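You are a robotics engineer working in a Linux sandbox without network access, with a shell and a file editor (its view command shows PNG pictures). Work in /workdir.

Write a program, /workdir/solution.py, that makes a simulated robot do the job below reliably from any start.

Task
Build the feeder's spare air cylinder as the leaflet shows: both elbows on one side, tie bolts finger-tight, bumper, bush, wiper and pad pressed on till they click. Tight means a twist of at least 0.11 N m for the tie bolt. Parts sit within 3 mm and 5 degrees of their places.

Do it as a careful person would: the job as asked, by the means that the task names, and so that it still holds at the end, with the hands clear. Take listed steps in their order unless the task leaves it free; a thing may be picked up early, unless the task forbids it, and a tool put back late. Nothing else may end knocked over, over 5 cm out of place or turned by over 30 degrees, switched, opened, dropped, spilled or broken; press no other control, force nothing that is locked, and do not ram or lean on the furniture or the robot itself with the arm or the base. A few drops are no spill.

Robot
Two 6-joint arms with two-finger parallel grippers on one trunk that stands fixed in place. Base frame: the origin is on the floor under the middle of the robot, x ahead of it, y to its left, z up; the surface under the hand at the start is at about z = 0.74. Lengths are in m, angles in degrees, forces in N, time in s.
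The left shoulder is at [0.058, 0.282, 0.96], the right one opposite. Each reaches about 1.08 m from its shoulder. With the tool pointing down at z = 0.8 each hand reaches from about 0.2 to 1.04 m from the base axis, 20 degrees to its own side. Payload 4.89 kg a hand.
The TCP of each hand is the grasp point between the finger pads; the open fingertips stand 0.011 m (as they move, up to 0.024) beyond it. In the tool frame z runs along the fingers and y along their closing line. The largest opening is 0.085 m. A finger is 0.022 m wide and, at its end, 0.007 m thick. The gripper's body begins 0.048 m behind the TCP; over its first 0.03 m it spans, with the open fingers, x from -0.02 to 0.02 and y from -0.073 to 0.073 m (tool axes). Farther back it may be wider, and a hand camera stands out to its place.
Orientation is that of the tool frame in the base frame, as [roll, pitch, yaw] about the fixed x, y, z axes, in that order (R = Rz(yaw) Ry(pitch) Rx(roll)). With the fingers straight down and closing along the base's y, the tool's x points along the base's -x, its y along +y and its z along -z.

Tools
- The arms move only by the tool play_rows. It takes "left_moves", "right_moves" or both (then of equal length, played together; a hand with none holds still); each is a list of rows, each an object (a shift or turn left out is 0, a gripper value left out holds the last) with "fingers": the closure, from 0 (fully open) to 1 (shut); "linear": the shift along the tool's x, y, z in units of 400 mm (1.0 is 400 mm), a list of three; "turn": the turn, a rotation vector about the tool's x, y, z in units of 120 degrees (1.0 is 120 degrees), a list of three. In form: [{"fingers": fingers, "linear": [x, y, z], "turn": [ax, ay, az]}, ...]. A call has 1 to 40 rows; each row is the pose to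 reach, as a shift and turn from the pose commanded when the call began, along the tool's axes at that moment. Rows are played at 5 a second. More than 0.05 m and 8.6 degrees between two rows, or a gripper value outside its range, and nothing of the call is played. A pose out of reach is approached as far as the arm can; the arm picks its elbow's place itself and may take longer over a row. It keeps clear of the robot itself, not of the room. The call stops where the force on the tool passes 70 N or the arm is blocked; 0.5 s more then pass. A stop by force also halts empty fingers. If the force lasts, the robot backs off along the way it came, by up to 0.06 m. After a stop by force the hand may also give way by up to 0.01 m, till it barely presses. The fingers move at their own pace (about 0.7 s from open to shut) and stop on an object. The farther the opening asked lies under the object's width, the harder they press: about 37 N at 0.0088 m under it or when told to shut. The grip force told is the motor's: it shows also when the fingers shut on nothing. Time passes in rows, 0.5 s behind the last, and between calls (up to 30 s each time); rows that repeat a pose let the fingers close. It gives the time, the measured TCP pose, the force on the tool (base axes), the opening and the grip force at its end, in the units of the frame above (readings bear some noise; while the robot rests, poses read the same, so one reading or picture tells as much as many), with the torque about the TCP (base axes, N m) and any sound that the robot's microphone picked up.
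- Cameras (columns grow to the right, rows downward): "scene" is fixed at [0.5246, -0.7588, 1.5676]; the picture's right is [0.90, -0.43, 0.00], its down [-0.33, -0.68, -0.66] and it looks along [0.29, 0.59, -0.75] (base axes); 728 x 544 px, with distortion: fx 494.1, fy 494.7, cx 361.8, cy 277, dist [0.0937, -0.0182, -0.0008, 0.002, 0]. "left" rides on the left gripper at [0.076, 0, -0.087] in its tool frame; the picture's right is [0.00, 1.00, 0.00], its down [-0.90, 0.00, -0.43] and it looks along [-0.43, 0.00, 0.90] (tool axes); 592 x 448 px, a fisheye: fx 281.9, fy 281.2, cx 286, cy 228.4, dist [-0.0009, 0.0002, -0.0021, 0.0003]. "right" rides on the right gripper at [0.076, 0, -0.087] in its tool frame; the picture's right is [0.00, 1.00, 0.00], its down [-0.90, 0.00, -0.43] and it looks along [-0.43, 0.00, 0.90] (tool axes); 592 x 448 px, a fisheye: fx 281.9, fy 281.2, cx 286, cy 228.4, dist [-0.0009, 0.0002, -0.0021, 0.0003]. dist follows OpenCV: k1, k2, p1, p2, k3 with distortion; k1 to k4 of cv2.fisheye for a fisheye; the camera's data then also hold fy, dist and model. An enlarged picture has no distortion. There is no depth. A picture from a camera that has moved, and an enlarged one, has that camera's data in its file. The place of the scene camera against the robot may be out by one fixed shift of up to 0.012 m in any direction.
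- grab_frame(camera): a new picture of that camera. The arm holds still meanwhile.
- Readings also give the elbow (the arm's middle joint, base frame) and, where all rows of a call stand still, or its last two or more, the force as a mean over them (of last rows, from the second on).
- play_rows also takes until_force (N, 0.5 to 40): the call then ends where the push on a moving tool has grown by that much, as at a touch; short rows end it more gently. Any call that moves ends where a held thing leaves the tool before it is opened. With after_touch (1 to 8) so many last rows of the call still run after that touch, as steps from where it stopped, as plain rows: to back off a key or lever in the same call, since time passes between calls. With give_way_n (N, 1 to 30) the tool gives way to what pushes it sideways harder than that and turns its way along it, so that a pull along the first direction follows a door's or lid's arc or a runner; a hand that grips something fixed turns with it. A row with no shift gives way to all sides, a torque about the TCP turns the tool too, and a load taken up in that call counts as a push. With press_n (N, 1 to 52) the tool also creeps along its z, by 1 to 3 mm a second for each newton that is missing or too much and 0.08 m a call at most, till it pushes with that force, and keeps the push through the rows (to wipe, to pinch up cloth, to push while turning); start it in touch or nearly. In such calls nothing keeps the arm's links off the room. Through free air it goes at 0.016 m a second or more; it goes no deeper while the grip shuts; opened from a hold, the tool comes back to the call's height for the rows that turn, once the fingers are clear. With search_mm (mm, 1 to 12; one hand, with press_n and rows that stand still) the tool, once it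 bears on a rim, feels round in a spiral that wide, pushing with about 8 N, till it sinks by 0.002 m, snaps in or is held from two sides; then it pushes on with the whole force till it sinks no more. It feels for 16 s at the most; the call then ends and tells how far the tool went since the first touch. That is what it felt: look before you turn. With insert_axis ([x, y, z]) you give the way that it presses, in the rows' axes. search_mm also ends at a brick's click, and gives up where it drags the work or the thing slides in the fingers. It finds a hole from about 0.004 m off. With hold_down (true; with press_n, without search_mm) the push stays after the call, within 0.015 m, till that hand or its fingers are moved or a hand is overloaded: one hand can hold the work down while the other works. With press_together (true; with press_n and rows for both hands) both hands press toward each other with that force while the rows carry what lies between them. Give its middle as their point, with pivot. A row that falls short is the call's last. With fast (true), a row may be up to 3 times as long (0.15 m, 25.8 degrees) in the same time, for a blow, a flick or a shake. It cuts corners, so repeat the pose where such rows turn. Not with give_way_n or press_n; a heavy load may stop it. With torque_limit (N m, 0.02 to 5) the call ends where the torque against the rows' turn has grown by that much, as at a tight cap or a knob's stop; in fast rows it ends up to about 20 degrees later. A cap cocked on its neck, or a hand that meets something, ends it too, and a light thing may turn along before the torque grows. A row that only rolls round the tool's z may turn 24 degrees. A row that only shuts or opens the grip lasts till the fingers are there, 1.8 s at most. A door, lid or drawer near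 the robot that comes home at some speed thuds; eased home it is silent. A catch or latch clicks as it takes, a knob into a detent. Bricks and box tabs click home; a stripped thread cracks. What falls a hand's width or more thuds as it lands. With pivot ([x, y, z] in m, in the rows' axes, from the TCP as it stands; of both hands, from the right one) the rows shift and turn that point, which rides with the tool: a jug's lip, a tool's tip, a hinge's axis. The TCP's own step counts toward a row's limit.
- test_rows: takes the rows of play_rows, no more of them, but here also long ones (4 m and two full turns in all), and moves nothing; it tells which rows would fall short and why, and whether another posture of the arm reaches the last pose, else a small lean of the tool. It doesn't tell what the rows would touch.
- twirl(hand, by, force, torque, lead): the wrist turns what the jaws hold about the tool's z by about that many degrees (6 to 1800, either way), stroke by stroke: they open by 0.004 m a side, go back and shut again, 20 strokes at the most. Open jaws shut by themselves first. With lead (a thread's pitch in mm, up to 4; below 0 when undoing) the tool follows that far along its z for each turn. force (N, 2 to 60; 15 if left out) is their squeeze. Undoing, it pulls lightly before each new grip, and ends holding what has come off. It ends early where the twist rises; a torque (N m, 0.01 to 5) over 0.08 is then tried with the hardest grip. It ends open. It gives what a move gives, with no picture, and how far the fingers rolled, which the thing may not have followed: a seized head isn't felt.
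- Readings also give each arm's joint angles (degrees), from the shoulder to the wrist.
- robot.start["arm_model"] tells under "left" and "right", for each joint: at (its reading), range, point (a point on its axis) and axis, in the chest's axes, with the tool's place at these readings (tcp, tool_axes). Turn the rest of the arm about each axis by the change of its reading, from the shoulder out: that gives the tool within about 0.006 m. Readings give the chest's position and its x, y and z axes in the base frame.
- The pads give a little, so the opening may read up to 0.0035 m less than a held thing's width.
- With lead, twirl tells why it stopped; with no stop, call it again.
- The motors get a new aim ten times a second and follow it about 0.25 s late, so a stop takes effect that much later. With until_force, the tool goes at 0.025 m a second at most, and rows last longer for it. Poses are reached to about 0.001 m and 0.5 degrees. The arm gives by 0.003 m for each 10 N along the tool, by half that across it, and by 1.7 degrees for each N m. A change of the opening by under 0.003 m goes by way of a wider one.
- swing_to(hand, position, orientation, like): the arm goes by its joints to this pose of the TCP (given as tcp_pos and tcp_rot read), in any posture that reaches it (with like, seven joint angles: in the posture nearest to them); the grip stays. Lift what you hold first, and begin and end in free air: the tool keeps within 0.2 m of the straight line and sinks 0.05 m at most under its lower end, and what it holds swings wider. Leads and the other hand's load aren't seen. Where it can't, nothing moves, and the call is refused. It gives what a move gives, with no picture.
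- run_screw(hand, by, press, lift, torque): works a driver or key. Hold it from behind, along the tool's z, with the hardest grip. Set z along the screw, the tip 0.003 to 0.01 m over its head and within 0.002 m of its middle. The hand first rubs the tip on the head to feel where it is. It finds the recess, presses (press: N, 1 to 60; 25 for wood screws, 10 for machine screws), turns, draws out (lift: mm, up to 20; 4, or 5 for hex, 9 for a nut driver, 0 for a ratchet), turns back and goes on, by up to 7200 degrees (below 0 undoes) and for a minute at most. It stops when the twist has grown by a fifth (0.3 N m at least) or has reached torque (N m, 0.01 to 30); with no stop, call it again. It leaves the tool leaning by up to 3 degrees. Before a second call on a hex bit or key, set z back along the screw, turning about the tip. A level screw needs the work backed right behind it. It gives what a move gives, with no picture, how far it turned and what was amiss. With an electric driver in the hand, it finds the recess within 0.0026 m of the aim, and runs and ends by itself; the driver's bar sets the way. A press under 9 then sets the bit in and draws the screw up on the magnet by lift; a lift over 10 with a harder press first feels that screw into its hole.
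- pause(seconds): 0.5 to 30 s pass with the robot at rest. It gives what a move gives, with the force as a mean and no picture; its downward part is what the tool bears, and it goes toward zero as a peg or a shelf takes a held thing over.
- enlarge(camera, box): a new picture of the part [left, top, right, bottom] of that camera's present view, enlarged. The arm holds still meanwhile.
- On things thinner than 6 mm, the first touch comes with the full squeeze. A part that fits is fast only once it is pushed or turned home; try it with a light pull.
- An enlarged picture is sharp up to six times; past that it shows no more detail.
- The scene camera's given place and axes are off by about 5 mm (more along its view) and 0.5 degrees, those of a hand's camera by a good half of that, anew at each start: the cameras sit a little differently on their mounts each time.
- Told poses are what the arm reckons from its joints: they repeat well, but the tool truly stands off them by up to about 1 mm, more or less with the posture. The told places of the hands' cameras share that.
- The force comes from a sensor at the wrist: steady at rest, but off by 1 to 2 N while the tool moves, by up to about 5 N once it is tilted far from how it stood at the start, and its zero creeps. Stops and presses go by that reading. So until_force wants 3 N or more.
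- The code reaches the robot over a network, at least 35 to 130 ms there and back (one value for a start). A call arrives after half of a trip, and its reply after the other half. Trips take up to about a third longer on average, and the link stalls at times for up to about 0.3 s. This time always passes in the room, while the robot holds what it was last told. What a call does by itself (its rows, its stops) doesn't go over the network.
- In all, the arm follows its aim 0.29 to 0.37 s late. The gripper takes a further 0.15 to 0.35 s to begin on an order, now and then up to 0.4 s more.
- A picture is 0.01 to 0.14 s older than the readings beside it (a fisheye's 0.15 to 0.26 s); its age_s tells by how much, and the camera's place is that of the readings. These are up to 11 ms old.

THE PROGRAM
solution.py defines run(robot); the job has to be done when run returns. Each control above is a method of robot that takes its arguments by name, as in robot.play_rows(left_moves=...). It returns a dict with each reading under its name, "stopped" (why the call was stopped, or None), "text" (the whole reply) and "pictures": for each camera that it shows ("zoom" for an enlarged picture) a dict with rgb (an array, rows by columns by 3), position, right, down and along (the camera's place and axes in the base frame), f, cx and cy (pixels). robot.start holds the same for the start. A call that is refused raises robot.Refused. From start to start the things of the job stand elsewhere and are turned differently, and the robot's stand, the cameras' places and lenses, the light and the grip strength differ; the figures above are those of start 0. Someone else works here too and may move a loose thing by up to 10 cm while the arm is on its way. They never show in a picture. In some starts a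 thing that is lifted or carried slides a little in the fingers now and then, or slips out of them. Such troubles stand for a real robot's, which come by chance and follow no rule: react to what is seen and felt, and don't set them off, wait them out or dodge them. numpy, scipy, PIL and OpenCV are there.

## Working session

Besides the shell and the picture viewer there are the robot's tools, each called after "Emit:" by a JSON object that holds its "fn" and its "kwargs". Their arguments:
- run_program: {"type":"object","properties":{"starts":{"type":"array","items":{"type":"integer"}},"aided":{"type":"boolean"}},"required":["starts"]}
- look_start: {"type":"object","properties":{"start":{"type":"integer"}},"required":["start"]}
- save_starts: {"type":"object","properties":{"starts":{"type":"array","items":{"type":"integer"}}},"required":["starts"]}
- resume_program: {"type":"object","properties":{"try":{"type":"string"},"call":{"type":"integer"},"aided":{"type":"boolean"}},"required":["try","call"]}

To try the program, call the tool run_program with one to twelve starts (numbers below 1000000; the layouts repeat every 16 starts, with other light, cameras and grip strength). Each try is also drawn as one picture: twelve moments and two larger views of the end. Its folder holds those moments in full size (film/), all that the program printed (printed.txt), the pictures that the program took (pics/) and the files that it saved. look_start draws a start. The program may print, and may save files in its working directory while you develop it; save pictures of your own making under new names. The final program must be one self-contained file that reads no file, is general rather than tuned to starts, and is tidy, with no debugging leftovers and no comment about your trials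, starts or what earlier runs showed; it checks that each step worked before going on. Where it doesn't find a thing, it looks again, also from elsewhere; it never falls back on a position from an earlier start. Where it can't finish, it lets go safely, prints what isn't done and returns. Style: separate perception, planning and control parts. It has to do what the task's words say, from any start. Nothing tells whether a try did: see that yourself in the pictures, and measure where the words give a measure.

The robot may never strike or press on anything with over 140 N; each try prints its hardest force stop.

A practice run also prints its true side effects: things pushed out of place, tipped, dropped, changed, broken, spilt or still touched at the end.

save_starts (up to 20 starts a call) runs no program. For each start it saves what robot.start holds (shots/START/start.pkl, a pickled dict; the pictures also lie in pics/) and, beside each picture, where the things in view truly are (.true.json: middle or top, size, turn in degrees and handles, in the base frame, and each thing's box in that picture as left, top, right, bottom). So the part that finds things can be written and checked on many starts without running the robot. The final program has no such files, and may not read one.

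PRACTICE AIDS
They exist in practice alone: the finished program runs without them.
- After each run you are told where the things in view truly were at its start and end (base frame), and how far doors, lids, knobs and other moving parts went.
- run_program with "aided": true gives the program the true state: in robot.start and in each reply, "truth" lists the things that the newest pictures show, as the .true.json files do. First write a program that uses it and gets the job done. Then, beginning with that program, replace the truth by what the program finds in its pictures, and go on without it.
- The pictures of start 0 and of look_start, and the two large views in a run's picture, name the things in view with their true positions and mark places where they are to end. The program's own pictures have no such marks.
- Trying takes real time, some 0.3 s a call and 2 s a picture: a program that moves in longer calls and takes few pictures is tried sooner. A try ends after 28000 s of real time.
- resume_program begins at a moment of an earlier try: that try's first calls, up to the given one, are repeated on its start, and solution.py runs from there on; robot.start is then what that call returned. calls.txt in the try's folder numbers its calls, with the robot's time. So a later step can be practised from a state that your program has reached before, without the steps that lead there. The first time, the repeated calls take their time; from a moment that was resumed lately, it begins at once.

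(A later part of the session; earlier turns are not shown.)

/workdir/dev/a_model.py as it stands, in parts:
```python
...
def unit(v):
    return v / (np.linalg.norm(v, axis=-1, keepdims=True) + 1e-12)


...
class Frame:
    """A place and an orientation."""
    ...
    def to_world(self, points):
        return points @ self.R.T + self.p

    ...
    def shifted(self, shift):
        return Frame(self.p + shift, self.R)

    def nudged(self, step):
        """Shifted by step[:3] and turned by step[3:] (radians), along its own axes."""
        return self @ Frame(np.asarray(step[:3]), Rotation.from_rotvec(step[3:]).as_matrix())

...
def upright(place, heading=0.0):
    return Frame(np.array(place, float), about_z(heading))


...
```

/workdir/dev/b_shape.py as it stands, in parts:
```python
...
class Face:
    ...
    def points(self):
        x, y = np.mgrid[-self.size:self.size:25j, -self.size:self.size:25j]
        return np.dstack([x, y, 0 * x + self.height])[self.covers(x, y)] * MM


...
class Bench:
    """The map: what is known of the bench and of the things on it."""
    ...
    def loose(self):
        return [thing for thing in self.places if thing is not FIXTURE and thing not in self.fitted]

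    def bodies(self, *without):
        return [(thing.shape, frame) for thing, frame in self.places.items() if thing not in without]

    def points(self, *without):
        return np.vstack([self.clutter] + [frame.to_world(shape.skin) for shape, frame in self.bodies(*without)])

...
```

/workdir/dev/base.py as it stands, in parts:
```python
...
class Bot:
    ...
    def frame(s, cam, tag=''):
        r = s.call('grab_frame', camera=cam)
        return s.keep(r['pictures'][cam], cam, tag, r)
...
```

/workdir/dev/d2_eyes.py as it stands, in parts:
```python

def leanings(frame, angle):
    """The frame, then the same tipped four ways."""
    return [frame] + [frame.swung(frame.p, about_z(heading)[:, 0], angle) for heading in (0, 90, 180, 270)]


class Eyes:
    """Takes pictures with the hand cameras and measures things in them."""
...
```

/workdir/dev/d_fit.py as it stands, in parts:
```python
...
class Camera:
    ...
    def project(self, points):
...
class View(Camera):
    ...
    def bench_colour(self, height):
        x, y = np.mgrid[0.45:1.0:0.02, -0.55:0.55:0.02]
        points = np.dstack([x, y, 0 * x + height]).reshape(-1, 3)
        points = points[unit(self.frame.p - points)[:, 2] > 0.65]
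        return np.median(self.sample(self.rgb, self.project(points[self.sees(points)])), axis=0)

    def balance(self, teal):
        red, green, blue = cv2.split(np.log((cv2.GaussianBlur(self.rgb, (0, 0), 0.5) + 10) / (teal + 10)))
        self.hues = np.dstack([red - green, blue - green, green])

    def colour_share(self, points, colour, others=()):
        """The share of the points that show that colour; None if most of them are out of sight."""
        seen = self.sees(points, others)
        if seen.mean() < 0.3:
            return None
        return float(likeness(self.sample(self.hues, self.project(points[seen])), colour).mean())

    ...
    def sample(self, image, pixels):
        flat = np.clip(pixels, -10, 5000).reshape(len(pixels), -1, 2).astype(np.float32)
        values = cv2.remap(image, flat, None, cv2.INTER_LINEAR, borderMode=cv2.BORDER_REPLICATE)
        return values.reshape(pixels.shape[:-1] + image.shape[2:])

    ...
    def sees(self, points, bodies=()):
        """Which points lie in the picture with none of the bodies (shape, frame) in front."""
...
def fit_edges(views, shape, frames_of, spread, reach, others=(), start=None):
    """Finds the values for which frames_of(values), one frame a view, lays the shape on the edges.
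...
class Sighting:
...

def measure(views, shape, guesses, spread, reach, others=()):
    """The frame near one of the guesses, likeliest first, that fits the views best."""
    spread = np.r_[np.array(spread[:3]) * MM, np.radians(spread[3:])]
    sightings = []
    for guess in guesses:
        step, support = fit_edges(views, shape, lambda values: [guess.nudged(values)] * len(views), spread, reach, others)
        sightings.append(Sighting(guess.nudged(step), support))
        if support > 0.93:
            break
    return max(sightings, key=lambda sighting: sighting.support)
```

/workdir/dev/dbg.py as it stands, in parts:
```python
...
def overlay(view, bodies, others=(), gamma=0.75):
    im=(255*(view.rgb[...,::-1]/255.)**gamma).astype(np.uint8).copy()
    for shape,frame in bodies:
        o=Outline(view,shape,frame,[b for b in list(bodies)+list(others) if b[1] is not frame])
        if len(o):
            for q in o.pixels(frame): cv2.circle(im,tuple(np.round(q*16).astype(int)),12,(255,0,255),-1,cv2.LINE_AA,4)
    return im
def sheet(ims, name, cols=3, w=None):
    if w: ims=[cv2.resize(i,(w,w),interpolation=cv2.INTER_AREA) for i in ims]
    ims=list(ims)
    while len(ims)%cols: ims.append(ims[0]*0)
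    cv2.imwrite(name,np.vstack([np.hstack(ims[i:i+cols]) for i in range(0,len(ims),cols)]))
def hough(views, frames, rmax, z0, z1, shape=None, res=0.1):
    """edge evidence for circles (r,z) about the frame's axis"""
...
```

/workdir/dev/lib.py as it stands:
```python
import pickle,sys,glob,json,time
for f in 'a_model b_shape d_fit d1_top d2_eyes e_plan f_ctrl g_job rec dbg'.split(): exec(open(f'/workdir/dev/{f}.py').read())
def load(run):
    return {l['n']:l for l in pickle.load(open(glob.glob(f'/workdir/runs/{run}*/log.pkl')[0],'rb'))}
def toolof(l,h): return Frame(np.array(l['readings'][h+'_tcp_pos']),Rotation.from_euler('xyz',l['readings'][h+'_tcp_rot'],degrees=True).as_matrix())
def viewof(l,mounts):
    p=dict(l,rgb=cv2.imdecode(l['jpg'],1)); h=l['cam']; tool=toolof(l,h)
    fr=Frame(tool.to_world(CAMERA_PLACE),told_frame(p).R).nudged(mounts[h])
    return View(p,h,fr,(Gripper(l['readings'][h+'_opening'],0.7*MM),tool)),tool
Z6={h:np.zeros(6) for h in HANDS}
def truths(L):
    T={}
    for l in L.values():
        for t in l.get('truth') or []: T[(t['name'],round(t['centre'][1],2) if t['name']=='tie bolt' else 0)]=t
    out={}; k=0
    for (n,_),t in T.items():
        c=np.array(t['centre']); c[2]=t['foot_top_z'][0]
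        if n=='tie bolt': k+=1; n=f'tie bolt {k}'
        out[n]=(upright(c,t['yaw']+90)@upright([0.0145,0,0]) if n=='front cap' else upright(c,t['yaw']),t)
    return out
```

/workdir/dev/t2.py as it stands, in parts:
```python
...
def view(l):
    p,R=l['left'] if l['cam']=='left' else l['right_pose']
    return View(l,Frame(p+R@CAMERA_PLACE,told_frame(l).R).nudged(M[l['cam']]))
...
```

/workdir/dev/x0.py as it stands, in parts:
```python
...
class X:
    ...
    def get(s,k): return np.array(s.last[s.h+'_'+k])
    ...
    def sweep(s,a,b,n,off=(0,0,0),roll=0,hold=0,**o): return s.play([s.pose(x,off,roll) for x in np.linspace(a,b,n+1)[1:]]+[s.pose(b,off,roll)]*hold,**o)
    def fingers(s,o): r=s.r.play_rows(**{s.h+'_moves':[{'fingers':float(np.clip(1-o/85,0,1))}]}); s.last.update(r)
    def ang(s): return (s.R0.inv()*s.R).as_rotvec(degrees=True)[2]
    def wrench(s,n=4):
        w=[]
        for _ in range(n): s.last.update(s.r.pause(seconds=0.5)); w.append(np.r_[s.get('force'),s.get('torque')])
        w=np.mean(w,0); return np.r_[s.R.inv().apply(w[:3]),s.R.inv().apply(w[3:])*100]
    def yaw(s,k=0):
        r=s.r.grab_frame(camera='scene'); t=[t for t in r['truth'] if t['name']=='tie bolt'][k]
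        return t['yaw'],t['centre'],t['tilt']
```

Emit:
{"fn": "resume_program", "kwargs": {"try": "028_start29", "call": 721, "aided": true}}

```text
start 29: the program ran to its end; ended at 1590 s after 122 calls; force stops 0; side effects: none; picture: runs/030_start29/film.png
truly, at the start (base frame, m): green seal middle [0.622, 0.469, 0.76], turned -91.0 degrees; black cushion middle [0.822, -0.156, 0.746], turned 60.0 degrees; piston rod middle [0.785, 0.446, 0.833], turned 75.0 degrees; brown sensing ring middle [0.621, 0.389, 0.762], turned -91.0 degrees; white stop tube middle [0.483, 0.349, 0.751], turned -27.0 degrees; barrel middle [0.565, -0.08, 0.795], turned -78.0 degrees; front cap middle [0.598, -0.305, 0.761], turned -53.0 degrees; orange bumper middle [0.62, 0.319, 0.762], turned -91.0 degrees; flanged bush middle [0.59, -0.191, 0.754], turned 0.0 degrees; blue wiper middle [0.619, 0.259, 0.762], turned -91.0 degrees; red pusher pad middle [0.796, -0.306, 0.751], turned 4.0 degrees; tie bolt middle [0.724, -0.078, 0.831], turned -85.0 degrees; tie bolt middle [0.728, -0.123, 0.831], turned -85.0 degrees; tie bolt middle [0.731, -0.168, 0.831], turned -85.0 degrees; tie bolt middle [0.735, -0.213, 0.831], turned -85.0 degrees; bolt holder middle [0.728, -0.144, 0.765], turned -85.0 degrees
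truly, at the end (base frame, m): piston rod middle [0.625, 0.06, 0.883], turned 65.0 degrees; barrel middle [0.624, 0.06, 0.84], turned -74.0 degrees; front cap middle [0.61, 0.061, 0.91], turned -90.0 degrees; flanged bush middle [0.59, -0.191, 0.754], turned 0.0 degrees; blue wiper middle [0.619, 0.259, 0.762], turned -91.0 degrees; red pusher pad middle [0.796, -0.306, 0.751], turned 4.0 degrees; tie bolt middle [0.649, 0.084, 0.86], turned -133.0 degrees; tie bolt middle [0.601, 0.036, 0.864], turned -56.0 degrees; tie bolt middle [0.649, 0.036, 0.864], turned -145.0 degrees; tie bolt middle [0.601, 0.084, 0.864], turned -130.0 degrees; leaflet middle [0.915, 0.167, 0.873], turned -82.0 degrees; bolt holder middle [0.728, -0.144, 0.765], turned -85.0 degrees; piston stand middle [0.725, 0.31, 0.748], turned -90.0 degrees; peg board middle [0.622, 0.369, 0.751], turned -91.0 degrees
(-128.0, [0.649, 0.084, 0.86], 0) [ 0.39  0.28  0.42  5.49 -6.53  1.76]
plain [ 0.19  3.2   0.36 -0.37 -1.33 -2.  ] 0.0149 -> 0.07 [ 1.57  3.41  0.26  4.77 -9.57 -3.99] 0.0149 20.8 None []
    (-129.0, [0.649, 0.084, 0.86], 0)
plain [ 0.04  3.28 -0.17  0.42  2.06 -1.34] 0.0149 -> 0.06 [ 1.64  3.15 -0.04 -3.84 -8.01 -4.32] 0.0149 21.1 None []
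    (-129.0, [0.649, 0.084, 0.86], 0)
roll2 [  0.23   1.32  -0.32 -17.42  -4.27  -1.52] 0.0149 -> 0.1 [  2.16   3.7   -0.54 -12.62  -6.33  -4.77] 0.0151 20.5 None []
    (-130.0, [0.649, 0.084, 0.86], 0)
roll5 [ -0.21   3.32  -0.06 -33.09  -3.94   1.34] 0.0156 -> 0.1 [  1.4    3.14  -0.41 -21.01  -6.26  -6.79] 0.0156 20.4 None []
    (-131.0, [0.649, 0.084, 0.86], 0)
roll-5 [-0.7   3.62  0.75 36.59  0.05  0.69] 0.0156 -> 0.1 [ 1.98  3.98  0.81 19.37 -3.71 -5.68] 0.0156 20.4 None []
    (-131.0, [0.649, 0.084, 0.86], 0)
y2 [ 0.85 -2.26  0.27  7.64 -2.09 -2.33] 0.0149 -> 0.1 [-0.46 -2.73  0.1   6.14 -9.93 -3.99] 0.0149 21.1 None []
    (-132.0, [0.649, 0.084, 0.86], 0)
y4 [-2.04 -6.29  0.48  9.54 -5.48  0.68] 0.0149 -> 0.07 [ -1.84  -5.34   0.18   5.56 -10.27  -4.65] 0.0149 20.8 None []
    (-132.0, [0.649, 0.084, 0.86], 0)
y6 [ -1.12 -10.43   0.48  17.76  -5.22   0.68] 0.0149 -> 0.14 [ -3.08  -9.91   0.32  17.54 -15.66  -7.31] 0.0149 21.0 None []
    (-133.0, [0.649, 0.084, 0.86], 0)
plain [ 0.09  2.3   0.36  2.57  0.44 -2.33] 0.0149 -> 0.12 [ 1.24  3.3  -0.17  2.35 -6.74 -6.32] 0.0149 21.0 None []
    (-133.0, [0.649, 0.084, 0.86], 0)
```

```bash
cd /workdir && cat dev/x0.py > solution.py; cat >> solution.py <<'E'
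def run(robot):
    x=X(robot)
    print(x.yaw(),x.wrench())
    base=(0,0,4)
    for k in range(7):
        x.sweep(x.ang(),-60,9,base); x.fingers(0); t0=x.wrench(3)[5]
        out=[]
        step=6 if k<4 else 20
        for a in range(-60,0,step):
            x.sweep(a,a+step,2 if step<10 else 4,base); t=x.get('torque')[2]*100
            out.append(f"{x.yaw()[0]:.0f}:{t+t0:.0f}")
        x.fingers(21); print(' '.join(out),'|',x.yaw())
    for k in range(8):
        x.sweep(x.ang(),-60,9,base); x.fingers(0); r=x.sweep(-60,0,20,base); t=x.get('torque')[2]; x.fingers(21); print(t,x.yaw()[0],[l for l in r['text'].split('\n') if 'heard' in l],end='; ')
    print()
    for k in range(2):
        x.sweep(x.ang(),0,9,base); x.fingers(0); t0=x.wrench(3)[5]; out=[]
        for a in range(0,-60,-6):
            x.sweep(a,a-6,2,base); t=x.get('torque')[2]*100
            out.append(f"{x.yaw()[0]:.0f}:{t+t0:.0f}")
        x.fingers(21); print('undo',' '.join(out),'|',x.yaw())
E
```

```text
(no output)
```

Emit:
{"fn": "resume_program", "kwargs": {"try": "028_start27", "call": 557, "aided": true}}

```text
start 27: the program ran to its end; ended at 1396 s after 246 calls; force stops 0; side effects: none; picture: runs/031_start27/film.png
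truly, at the start (base frame, m): green seal middle [0.635, 0.371, 0.76], turned -94.0 degrees; black cushion middle [0.488, -0.026, 0.746], turned -112.0 degrees; piston rod middle [0.748, -0.037, 0.833], turned -94.0 degrees; brown sensing ring middle [0.629, 0.291, 0.762], turned -94.0 degrees; white stop tube middle [0.513, 0.294, 0.751], turned -148.0 degrees; barrel middle [0.505, -0.117, 0.795], turned -73.0 degrees; front cap middle [0.689, -0.415, 0.761], turned 16.0 degrees; orange bumper middle [0.623, 0.221, 0.762], turned -94.0 degrees; flanged bush middle [0.603, -0.228, 0.754], turned 31.0 degrees; blue wiper middle [0.619, 0.162, 0.762], turned -94.0 degrees; red pusher pad middle [0.45, -0.28, 0.751], turned 6.0 degrees; tie bolt middle [0.712, -0.192, 0.831], turned -56.0 degrees; tie bolt middle [0.737, -0.23, 0.831], turned -56.0 degrees; tie bolt middle [0.762, -0.267, 0.831], turned -56.0 degrees; tie bolt middle [0.788, -0.304, 0.831], turned -56.0 degrees; peg board middle [0.627, 0.271, 0.751], turned -94.0 degrees
truly, at the end (base frame, m): green seal middle [0.625, -0.04, 0.782], turned -165.0 degrees; black cushion middle [0.625, -0.04, 0.793], turned -54.0 degrees; piston rod middle [0.626, -0.04, 0.883], turned -80.0 degrees; brown sensing ring middle [0.626, -0.04, 0.819], turned -76.0 degrees; white stop tube middle [0.625, -0.04, 0.842], turned -179.0 degrees; barrel middle [0.625, -0.04, 0.84], turned -69.0 degrees; front cap middle [0.611, -0.041, 0.91], turned -90.0 degrees; orange bumper middle [0.626, -0.04, 0.827], turned -109.0 degrees; flanged bush middle [0.603, -0.228, 0.754], turned 31.0 degrees; blue wiper middle [0.619, 0.162, 0.762], turned -94.0 degrees; red pusher pad middle [0.45, -0.28, 0.751], turned 6.0 degrees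; tie bolt middle [0.649, -0.016, 0.86], turned -9.0 degrees; tie bolt middle [0.601, -0.064, 0.864], turned 19.0 degrees; tie bolt middle [0.649, -0.064, 0.864], turned -97.0 degrees; tie bolt middle [0.601, -0.016, 0.864], turned -101.0 degrees; piston stand middle [0.725, 0.21, 0.748], turned -90.0 degrees
(121.0, [0.649, -0.016, 0.86], 0) [-0.03  0.77  0.88  9.71 -0.51  0.77]
115:3 109:2 103:1 97:1 91:2 85:1 79:3 73:4 67:1 61:1 | (61.0, [0.649, -0.016, 0.86], 0)
55:0 49:1 43:0 37:1 31:2 25:3 19:2 13:3 7:3 2:5 | (1.0, [0.649, -0.016, 0.86], 0)
-4:8 -10:17 -15:12 -16:10 -16:6 -17:11 -18:15 -20:12 -20:4 -20:9 | (-20.0, [0.649, -0.016, 0.86], 0)
-21:7 -21:6 -21:11 -22:14 -22:12 -23:5 -23:12 -23:13 -24:5 -24:2 | (-24.0, [0.649, -0.016, 0.86], 0)
-24:11 -25:7 -25:6 | (-25.0, [0.649, -0.016, 0.86], 0)
-26:11 -26:6 -27:6 | (-27.0, [0.649, -0.016, 0.86], 0)
-27:8 -28:10 -28:12 | (-28.0, [0.649, -0.016, 0.86], 0)
0.15 -29.0 []; 0.14 -30.0 []; 0.13 -31.0 []; 0.13 -32.0 []; 0.16 -33.0 []; 0.16 -34.0 []; 0.14 -35.0 []; 0.18 -36.0 []; 
undo -35:-11 -34:-15 -33:-18 -33:-14 -32:-12 -31:-20 -30:-16 -29:-13 -29:-8 -28:-16 | (-28.0, [0.649, -0.016, 0.86], 0)
undo -26:-7 -26:-5 -25:-11 -23:-13 -22:-11 -21:-7 -20:-10 -18:-9 -15:-12 -9:-10 | (-9.0, [0.649, -0.016, 0.86], 0)
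```

```bash
cd /workdir && cat > dev/t9.py <<'E'
exec(open('/workdir/dev/lib.py').read())
TH={t.name:t for t in (FIXTURE,*RACKS,*LEAFLET_ORDER)}
def ctx(L,n):
    l=L[n]; c=l['ctx']; v,tool=viewof(l,c['mounts'])
    b=Bench(.74); b.places={TH[k]:Frame(*f) for k,f in c['places'].items()}; b.fitted=[TH[k] for k in c['fitted']]
    key=(id(L),l['cam'])
    if key not in ctx.t: ctx.t[key]=np.median([viewof(x,c['mounts'])[0].bench_colour(.74) for x in [x for x in L.values() if x.get('model')=='fisheye' and x['cam']==l['cam']][:6]],axis=0)
    v.balance(ctx.t[key]); return v,b,TH.get(c['part']),tool
ctx.t={}
def true_of(l,name):
    t=[t for t in l['truth'] if t['name'] in name]
    if not t: return None
    t=t[0]; c=np.array(t['centre']); c[2]=t['foot_top_z'][0]
    return upright(c,t['yaw']+90)@upright([0.0145,0,0]) if name=='front cap' else upright(c,t['yaw'])
E
rm -f pics/m.png; python3 - <<'E'
exec(open('/workdir/dev/t9.py').read())
ims=[]
for r,ns in (('028_start27',(926,939,1020)),('028_start29',(1173,1242)),('028_start28',(264,))):
    L=load(r)
    for n in ns:
        v,b,part,tool=ctx(L,n); f=true_of(L[n],part.name)
        s=measure([v],part.shape,[f],STANDING,0.003,b.bodies(part))
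        pts=s.frame.to_world(part.face.points()); seen=v.sees(pts,b.bodies(part))
        print(r,n,part.name,rel(s.frame,f),round(s.support,2),np.percentile(v.sample(v.hues,v.project(pts[seen])),[10,50,90],axis=0).T.round(2).tolist(),np.median(v.sample(v.rgb,v.project(pts[seen])),0))
        ims.append(overlay(v,[(part.shape,s.frame)],b.bodies(part))[::-1,::-1])
sheet(ims,'pics/m.png',3,600)
E
```

```text
028_start27 926 flanged bush d=[ 0.459 -0.297  0.   ] r=[ 0.     0.    -0.016] 0.67 [[0.33, 0.35, 0.38], [-0.27, -0.24, -0.21], [0.2, 0.32, 0.36]] [246.98  229.285 164.225]
028_start27 939 flanged bush d=[0.305 0.081 0.   ] r=[-0.    -0.    -0.004] 0.64 [[0.39, 0.39, 0.41], [-0.3, -0.28, -0.27], [-0.39, 0.02, 0.11]] [189.438 167.678 113.584]
028_start27 1020 red pusher pad d=[ 0.386 -0.447  0.   ] r=[-0.     0.    -0.043] 0.67 [[1.1, 1.12, 1.14], [-0.02, -0.01, -0.0], [-0.99, -0.94, -0.85]] [146.621  58.024  51.969]
028_start29 1173 flanged bush d=[0.097 0.482 0.   ] r=[-0.     0.    -0.011] 0.67 [[0.36, 0.37, 0.4], [-0.25, -0.24, -0.23], [0.19, 0.31, 0.34]] [246.467 222.625 159.477]
028_start29 1242 flanged bush d=[0.16  0.164 0.   ] r=[ 0.    -0.    -0.011] 0.74 [[0.39, 0.4, 0.41], [-0.28, -0.26, -0.24], [-0.27, 0.11, 0.2]] [204.367 180.473 126.867]
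028_start28 264 front cap d=[-0.733 -1.265 -0.001] r=[-0.     0.    -0.172] 0.6 [[0.32, 0.33, 0.34], [0.02, 0.03, 0.04], [-0.93, -0.77, -0.54]] [74.051 75.949 76.003]
```

View /workdir/pics/m.png

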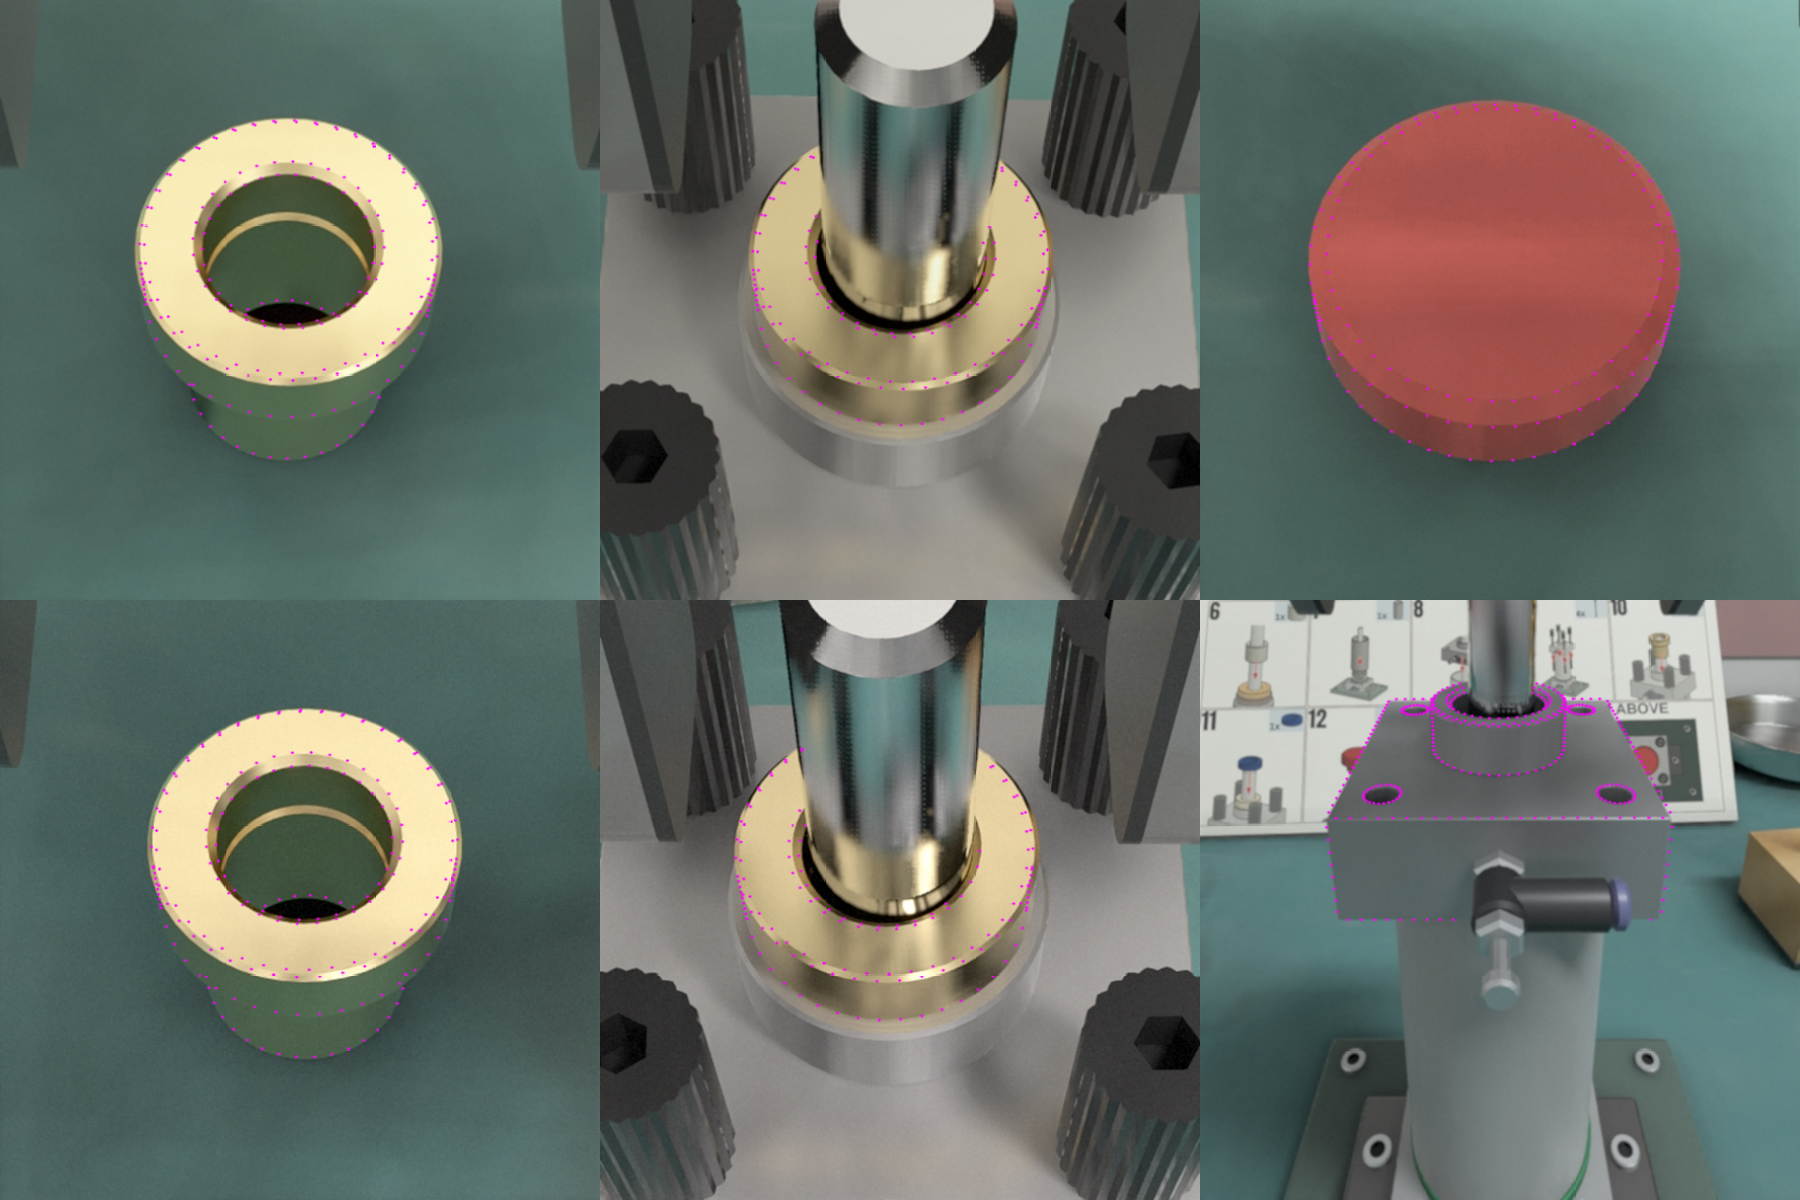

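```bash
cd /workdir && python3 - <<'E'
import re
p='dev/d_fit.py'; s=open(p).read()
old=s[s.index('def measure('):s.index('def leanings(')]
new='''def measure(views, shape, guesses, spread, reach, others=()):
    """The frame near one of the guesses, likeliest first, that fits the views best.

    A last value lets the thing look a little nearer or farther than it is.
    """
    spread = np.r_[np.array(spread[:3]) * MM, np.radians(spread[3:]), 2 * MM]
    sightings = []
    for guess in guesses:
        sights = [unit(view.frame.p - guess.to_world(0.8 * shape.height * UP)) for view in views]

        def frames_of(values):
            return [guess.nudged(values[:6]).shifted(values[6] * sight) for sight in sights]

        step, support = fit_edges(views, shape, frames_of, spread, reach, others)
        sightings.append(Sighting(guess.nudged(step[:6]), support if abs(step[6]) < 8 * MM else 0.0))
        sightings[-1].depth = step[6] #DEV
        if sightings[-1].support > 0.93:
            break
    return max(sightings, key=lambda sighting: sighting.support)


'''
s=s.replace(old,new); open(p,'w').write(s)
E
cat > dev/t10.py <<'E'
exec(open('/workdir/dev/t9.py').read())
np.set_printoptions(precision=1)
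for r in sys.argv[2:]:
    L=load(r); out=[]
    for n,l in L.items():
        c=l.get('ctx')
        if not c or c['kind']!=sys.argv[1] or 'bolt' in c['part']: continue
        v,b,part,tool=ctx(L,n); f=true_of(l,part.name)
        if f is None: continue
        e=Eyes(None,b); e.close_up=lambda *a,**k: v
        s=getattr(e,c['kind'])(None,part)
        out.append(f"{n} {part.name.split()[-1]} {(s.frame.p-f.p)*1000} l{s.frame.lean:.0f} D{getattr(s,'depth',0)*1000:.1f} s{s.support:.2f}")
    print(r,' | '.join(out))
E
python3 dev/t10.py standing 028_start27 028_start28 028_start29 028_start31 | sed 's/  */ /g'
```

```text
028_start27 67 seal [-0.2 0.6 0. ] l0 D0.0 s0.82 | 74 seal [-0.3 -0.3 9. ] l12 D0.0 s0.93 | 96 cushion [1.4 0.2 0. ] l0 D0.0 s0.94 | 139 rod [0.3 0.2 0. ] l0 D0.0 s0.89 | 163 ring [-0.6 1.1 0. ] l0 D0.0 s0.89 | 186 bumper [-0.3 0.1 0. ] l0 D0.0 s0.92 | 206 tube [-0.7 -0.1 0. ] l0 D0.0 s1.00 | 228 barrel [0.7 0.3 0. ] l0 D0.0 s0.83 | 249 cap [ 0.2 -0. 0. ] l0 D0.0 s0.74 | 926 bush [-0.5 -0. 2.2] l1 D0.0 s0.81 | 943 bush [-0.3 1.3 2.6] l3 D0.0 s0.89 | 963 bush [ 0.2 -0.3 2. ] l2 D0.0 s0.91 | 980 wiper [-0.2 0.4 0. ] l0 D0.0 s0.98 | 1004 wiper [0.4 0.1 1.8] l0 D0.0 s0.94 | 1020 pad [-0. -0.4 1.4] l0 D0.0 s1.00
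028_start28 67 seal [-0.2 1.2 -0.7] l0 D0.0 s0.83 | 74 seal [0.4 0.8 7.8] l11 D0.0 s0.98 | 96 cushion [ 0.6 -1.1 -0. ] l0 D0.0 s0.92 | 120 rod [-0. 1.1 -0. ] l0 D0.0 s0.77 | 143 ring [-0.9 0.8 1.2] l0 D0.0 s0.92 | 164 bumper [-0.5 0.9 1. ] l0 D0.0 s0.92 | 184 tube [-0.3 0.9 -0. ] l0 D0.0 s0.87 | 206 barrel [-0.9 -1.4 -0. ] l0 D0.0 s0.96 | 250 cap [ 0.2 -1.7 -0. ] l0 D0.0 s0.71
028_start29 67 seal [0.6 0.3 0. ] l0 D0.0 s0.83 | 78 seal [-0.1 0.9 8.3] l11 D0.0 s0.98 | 100 cushion [-0.3 0.3 0. ] l0 D0.0 s0.95 | 122 rod [-0.9 -0.3 0. ] l0 D0.0 s0.85 | 218 ring [-0.5 -0.1 -0. ] l0 D0.0 s0.88 | 239 bumper [-0.6 -0.3 0. ] l0 D0.0 s0.93 | 259 tube [-0.3 0. 0. ] l0 D0.0 s1.00 | 281 barrel [-0.4 0.1 0. ] l0 D0.0 s0.96 | 303 cap [-0.8 -0.2 -0. ] l0 D0.0 s0.79 | 1173 bush [-0.7 0.4 1.6] l1 D0.0 s0.83 | 1227 bush [-0.5 -0. 1.8] l1 D0.0 s0.84 | 1250 wiper [ 0.4 -0.1 0. ] l0 D0.0 s0.97 | 1271 pad [0.2 0.6 0. ] l0 D0.0 s0.96
028_start31 67 seal [ 0.3 -0.1 0. ] l0 D0.0 s0.80 | 74 seal [-0.6 -0.1 8.1] l11 D0.0 s0.98 | 95 cushion [0.8 0.5 0. ] l0 D0.0 s0.96 | 137 rod [-0.4 0.3 0. ] l0 D0.0 s0.93 | 160 ring [ 0.3 -0.1 0. ] l0 D0.0 s0.88 | 202 bumper [0.4 0.1 0. ] l0 D0.0 s0.88 | 222 tube [-0.2 -0.1 0. ] l0 D0.0 s1.00 | 245 barrel [-0.1 -0.1 0. ] l0 D0.0 s0.90Traceback (most recent call last):
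  File "<stdin>", line 3, in <module>
ValueError: substring not found
```

```bash
cd /workdir && python3 - <<'E'
p='dev/d_fit.py'; s=open(p).read()
old=s[s.index('def measure('):]
new='''def measure(views, shape, guesses, spread, reach, others=()):
    """The frame near one of the guesses, likeliest first, that fits the views best.

    A last value lets the thing look a little nearer or farther than it is.
    """
    spread = np.r_[np.array(spread[:3]) * MM, np.radians(spread[3:]), 2 * MM]
    sightings = []
    for guess in guesses:
        sights = [unit(view.frame.p - guess.to_world(0.8 * shape.height * UP)) for view in views]

        def frames_of(values):
            return [guess.nudged(values[:6]).shifted(values[6] * sight) for sight in sights]

        step, support = fit_edges(views, shape, frames_of, spread, reach, others)
        sightings.append(Sighting(guess.nudged(step[:6]), support if abs(step[6]) < 8 * MM else 0.0))
        sightings[-1].depth = step[6] #DEV
        if sightings[-1].support > 0.93:
            break
    return max(sightings, key=lambda sighting: sighting.support)
'''
s=s.replace(old,new); open(p,'w').write(s)
E
python3 dev/t10.py standing 028_start27 028_start28 028_start29 | sed 's/  */ /g'; python3 dev/t10.py at_seat 028_start27 028_start28 028_start29 | sed 's/  */ /g'
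```

```text
028_start27 67 seal [-0.2 0.6 0. ] l0 D0.5 s0.83 | 74 seal [-0.3 -0.2 9. ] l12 D0.1 s0.94 | 96 cushion [1.4 0.2 0. ] l0 D0.8 s0.94 | 139 rod [0.4 0.2 0. ] l0 D0.4 s0.88 | 163 ring [-0.6 1.1 -0. ] l0 D0.1 s0.88 | 186 bumper [-0.3 0.1 0. ] l0 D0.5 s0.92 | 206 tube [-0.6 -0.1 0. ] l0 D1.0 s1.00 | 228 barrel [1.4 0.5 0. ] l0 D1.5 s0.97 | 249 cap [0.1 0.3 0. ] l0 D0.9 s0.79 | 926 bush [-0.3 -0. 1.9] l1 D0.4 s0.82 | 943 bush [-0.3 1.3 2.7] l3 D-0.2 s0.89 | 963 bush [ 0.6 -0.1 1.6] l1 D0.7 s0.88 | 980 wiper [-0.2 0.4 0. ] l0 D0.5 s0.98 | 1004 wiper [0.6 0.1 1.4] l0 D0.5 s0.94 | 1020 pad [ 0.7 -0.4 0. ] l0 D1.6 s1.00
028_start28 67 seal [-0.3 0.5 -0. ] l0 D-1.5 s0.85 | 74 seal [0.4 0.8 7.7] l11 D0.1 s0.98 | 96 cushion [ 0.5 -1.1 -0. ] l0 D-0.4 s0.95 | 120 rod [-0.3 1.2 -0. ] l0 D-0.8 s0.74 | 143 ring [ 1.3 -0.5 0. ] l0 D2.8 s0.92 | 164 bumper [ 1.1 -0.1 0. ] l0 D2.1 s0.92 | 184 tube [-0.3 0.8 -0. ] l0 D-0.8 s1.00 | 206 barrel [-1. -1.4 -0. ] l0 D-0.4 s0.97 | 250 cap [ 0.1 -1.9 -0. ] l0 D-0.6 s0.74
028_start29 67 seal [0.6 0.3 0. ] l0 D0.3 s0.87 | 78 seal [-0.1 0.9 8.3] l11 D0.0 s0.98 | 100 cushion [-0.3 0.3 0. ] l0 D0.6 s0.95 | 122 rod [-0.9 -0.3 0. ] l0 D0.0 s0.85 | 218 ring [-0.5 -0.1 0. ] l0 D-0.1 s0.88 | 239 bumper [-0.6 -0.4 0. ] l0 D0.8 s0.95 | 259 tube [-0.2 -0. 0. ] l0 D0.8 s1.00 | 281 barrel [-0.2 0.1 0. ] l0 D0.5 s0.97 | 303 cap [-0.8 -0.3 0. ] l0 D-0.1 s0.79 | 1173 bush [-0. 0.3 0. ] l0 D1.8 s0.81 | 1227 bush [0.2 0.2 0. ] l0 D1.6 s0.75 | 1250 wiper [ 0.4 -0.1 0. ] l0 D0.9 s0.99 | 1271 pad [0.2 0.6 0. ] l0 D0.9 s1.00
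028_start27 88 seal [ 0.3 0.6 -0.4] l0 D1.0 s0.92 | 110 cushion [0.4 0.2 0.2] l0 D0.5 s0.89 | 155 rod [ 0.6 -0.1 -0.6] l0 D0.1 s0.82 | 179 ring [-0.6 0.6 0. ] l0 D0.2 s0.96 | 199 bumper [-0.6 1.4 0.7] l0 D0.3 s0.99 | 220 tube [-0.7 1.3 0.3] l0 D0.6 s0.96 | 242 barrel [0.4 0.3 0.7] l0 D0.3 s0.95 | 263 cap [-0.1 0.4 0.8] l0 D-0.4 s0.79 | 939 bush [0.2 0.3 1.1] l1 D1.2 s0.77 | 972 bush [0.4 0.2 1.8] l1 D0.6 s0.78 | 999 wiper [0.3 0.7 0.7] l0 D0.7 s0.92 | 1013 wiper [0.4 0.2 1.1] l0 D0.3 s0.95 | 1033 pad [0.4 0.3 1.1] l0 D0.2 s1.00
028_start28 88 seal [ 1.1 0.9 -0.7] l0 D0.9 s0.98 | 112 cushion [ 0.6 -0.4 -0.4] l0 D0.1 s0.84 | 136 rod [ 0.5 0.9 -1.6] l1 D0.6 s0.86 | 157 ring [0.6 0.9 0.3] l0 D0.1 s0.95 | 177 bumper [0.6 1.3 0.4] l0 D0.8 s0.97 | 198 tube [0.6 0.8 0.3] l0 D0.3 s0.94 | 221 barrel [ 0.5 -0.5 -1.2] l0 D1.2 s0.93 | 264 cap [ 0. -1.2 -0.6] l0 D0.0 s0.00
028_start29 92 seal [-0.3 -0.1 0.4] l0 D0.1 s0.97 | 114 cushion [-0.3 -0.1 0. ] l0 D0.1 s0.87 | 211 rod [-0.3 -0.2 -1.3] l1 D-0.4 s0.87 | 232 ring [-0.3 -0.7 -0. ] l0 D0.8 s0.96 | 252 bumper [-0.2 0.3 0.7] l0 D0.4 s0.95 | 273 tube [-0.3 -0.6 0.7] l0 D0.2 s0.95 | 296 barrel [-0.6 0.7 -0.6] l0 D0.9 s0.96 | 317 cap [ 0.2 0.2 -0.3] l0 D0.4 s0.89 | 1242 bush [ 0.5 -0.5 -0. ] l1 D1.4 s0.89 | 1263 wiper [ 0.6 -0.6 0.2] l0 D0.9 s0.98 | 1284 pad [-0.6 0.4 0.1] l0 D0.2 s0.99
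```

```bash
cd /workdir && python3 - <<'E'
from scipy import ndimage
exec(open('/workdir/dev/t9.py').read())
vs=[];fs=[]
for r,ns in (('028_start27',(926,)),('028_start29',(1173,1227))):
    L=load(r)
    for n in ns:
        v,b,part,tool=ctx(L,n); f=true_of(L[n],part.name)
        s=measure([v],part.shape,[f],STANDING,0.003,b.bodies(part))
        g=s.frame.shifted(0.0008*unit(v.frame.p-s.frame.to_world(0.025*UP)))
        print(hough([v],[g],16,-2,32)[:12])
# colour of GONE cases
for r in ('028_start27','028_start28','028_start29','028_start31'):
    L=load(r); res={}
    for n,l in L.items():
        if l.get('ctx',{}).get('kind')=='missing':
            v,b,_,tool=ctx(L,n)
            for t in b.loose():
                f=b.places[t]
                if unit(v.frame.p-f.p)[2]>0.7 and f.lean<4:
                    pts=f.to_world(t.face.points()); o=v.colour_share(pts,t.face.colour,b.bodies(t))
                    if o is not None:
                        te=v.colour_share(pts,'teal',b.bodies(t))
                        if o<0.35 or te>0.4:
                            seen=v.sees(pts,b.bodies(t)); res.setdefault(t.name,[]).append((n,round(o,2),round(te,2),np.median(v.sample(v.hues,v.project(pts[seen])),0).round(2)))
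    for k,x in res.items(): print(r,k,len(x),*x[:3])
E
```

```text
[(0.8, 14.9, 28.2), (0.71, 9.2, 28.9), (0.68, 8.3, 27.9), (0.64, 14.4, 28.8), (0.64, 8.6, 27.4), (0.37, 8.3, 20.9), (0.34, 8.4, 18.9), (0.31, 6.7, 23.8), (0.3, 6.2, 22.8), (0.27, 9.6, 16.6), (0.27, 9.1, 17.4), (0.26, 10.0, 17.6)]
[(0.79, 14.8, 28.3), (0.74, 9.2, 28.9), (0.7, 14.3, 29.0), (0.64, 8.3, 28.1), (0.62, 8.6, 27.5), (0.36, 8.3, 21.0), (0.33, 8.3, 19.1), (0.3, 6.7, 23.8), (0.3, 6.2, 23.0), (0.28, 9.6, 16.8), (0.27, 12.0, 22.0), (0.26, 10.0, 17.6)]
[(0.71, 14.8, 28.2), (0.63, 8.5, 27.7), (0.62, 9.2, 29.0), (0.61, 14.3, 29.0), (0.35, 8.4, 20.7), (0.31, 6.7, 23.8), (0.29, 8.5, 18.7), (0.28, 9.6, 16.7), (0.28, 8.1, 19.5), (0.26, 6.2, 23.0), (0.24, 12.0, 21.9), (0.23, 10.0, 17.7)]
028_start27 bolt holder 2 (92, 0.2, 0.0, array([ 0.29,  0.  , -0.97], dtype=float32)) (224, 0.34, 0.0, array([ 0.31, -0.02, -0.4 ], dtype=float32))
028_start27 flanged bush 8 (92, 0.28, 0.01, array([ 0.25, -0.02,  0.32], dtype=float32)) (113, 0.0, 0.0, array([0.27, 0.07, 0.41], dtype=float32)) (224, 0.17, 0.0, array([ 0.26, -0.02,  0.36], dtype=float32))
028_start27 tie bolt 3 1 (369, 0.45, 0.56, array([ 0.09,  0.02, -0.51], dtype=float32))
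028_start27 red pusher pad 1 (922, 0.18, 0.0, array([0.59, 0.04, 0.08], dtype=float32))
028_start28 tie bolt 1 1 (92, 0.57, 0.44, array([ 0.18,  0.03, -0.75], dtype=float32))
028_start28 tie bolt 2 1 (92, 0.55, 0.47, array([ 0.15,  0.03, -0.74], dtype=float32))
028_start28 tie bolt 4 1 (92, 0.19, 0.0, array([ 0.41, -0.36, -0.66], dtype=float32))
028_start28 flanged bush 1 (224, 0.06, 0.0, array([ 0.32, -0.01,  0.32], dtype=float32))
028_start29 tie bolt 1 1 (277, 0.55, 0.45, array([ 0.17,  0.05, -0.8 ], dtype=float32))
028_start29 tie bolt 2 1 (277, 0.56, 0.45, array([ 0.16,  0.06, -0.71], dtype=float32))
028_start29 flanged bush 6 (320, 0.01, 0.0, array([0.27, 0.05, 0.42], dtype=float32)) (354, 0.01, 0.0, array([0.27, 0.05, 0.42], dtype=float32)) (387, 0.04, 0.01, array([0.27, 0.04, 0.39], dtype=float32))
028_start29 blue wiper 1 (432, 0.18, 0.0, array([0.28, 0.07, 0.31], dtype=float32))
028_start29 red pusher pad 1 (1201, 0.0, 0.0, array([ 0.24,  0.05, -0.66], dtype=float32))
028_start31 orange bumper 1 (112, 0.0, 0.0, array([ 0.34, -0.2 ,  0.41], dtype=float32))
028_start31 barrel 1 (177, 0.13, 0.0, array([ 0.31,  0.02, -1.34], dtype=float32))
028_start31 tie bolt 3 1 (240, 0.25, 0.0, array([ 0.56,  0.01, -0.9 ], dtype=float32))
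028_start31 flanged bush 5 (263, 0.0, 0.0, array([ 0.31, -0.01, -0.96], dtype=float32)) (287, 0.0, 0.0, array([ 0.31, -0.02, -1.06], dtype=float32)) (310, 0.0, 0.0, array([ 0.32, -0.01, -1.04], dtype=float32))
028_start31 tie bolt 4 7 (263, 0.24, 0.0, array([ 0.37, -0.23, -0.95], dtype=float32)) (287, 0.24, 0.0, array([ 0.38, -0.25, -1.03], dtype=float32)) (310, 0.27, 0.0, array([ 0.37, -0.21, -1.05], dtype=float32))
```

```bash
cd /workdir && rm -f pics/m.png && python3 - <<'E'
exec(open('/workdir/dev/t9.py').read())
ims=[]
for r,ns in (('028_start29',(1201,320)),('028_start31',(177,263)),('028_start27',(92,224))):
    L=load(r)
    for n in ns:
        v,b,part,tool=ctx(L,n)
        im=(255*(v.rgb[...,::-1]/255.)**.8).astype(np.uint8).copy()
        for t in b.loose():
            q=v.project(b.places[t].to_world(t.face.height*MM*UP)); cv2.circle(im,tuple(q.astype(int)),2,(255,0,255),-1)
        ims.append(im[::-1,::-1])
sheet(ims,'pics/m.png',3)
E
```

```text
(no output)
```

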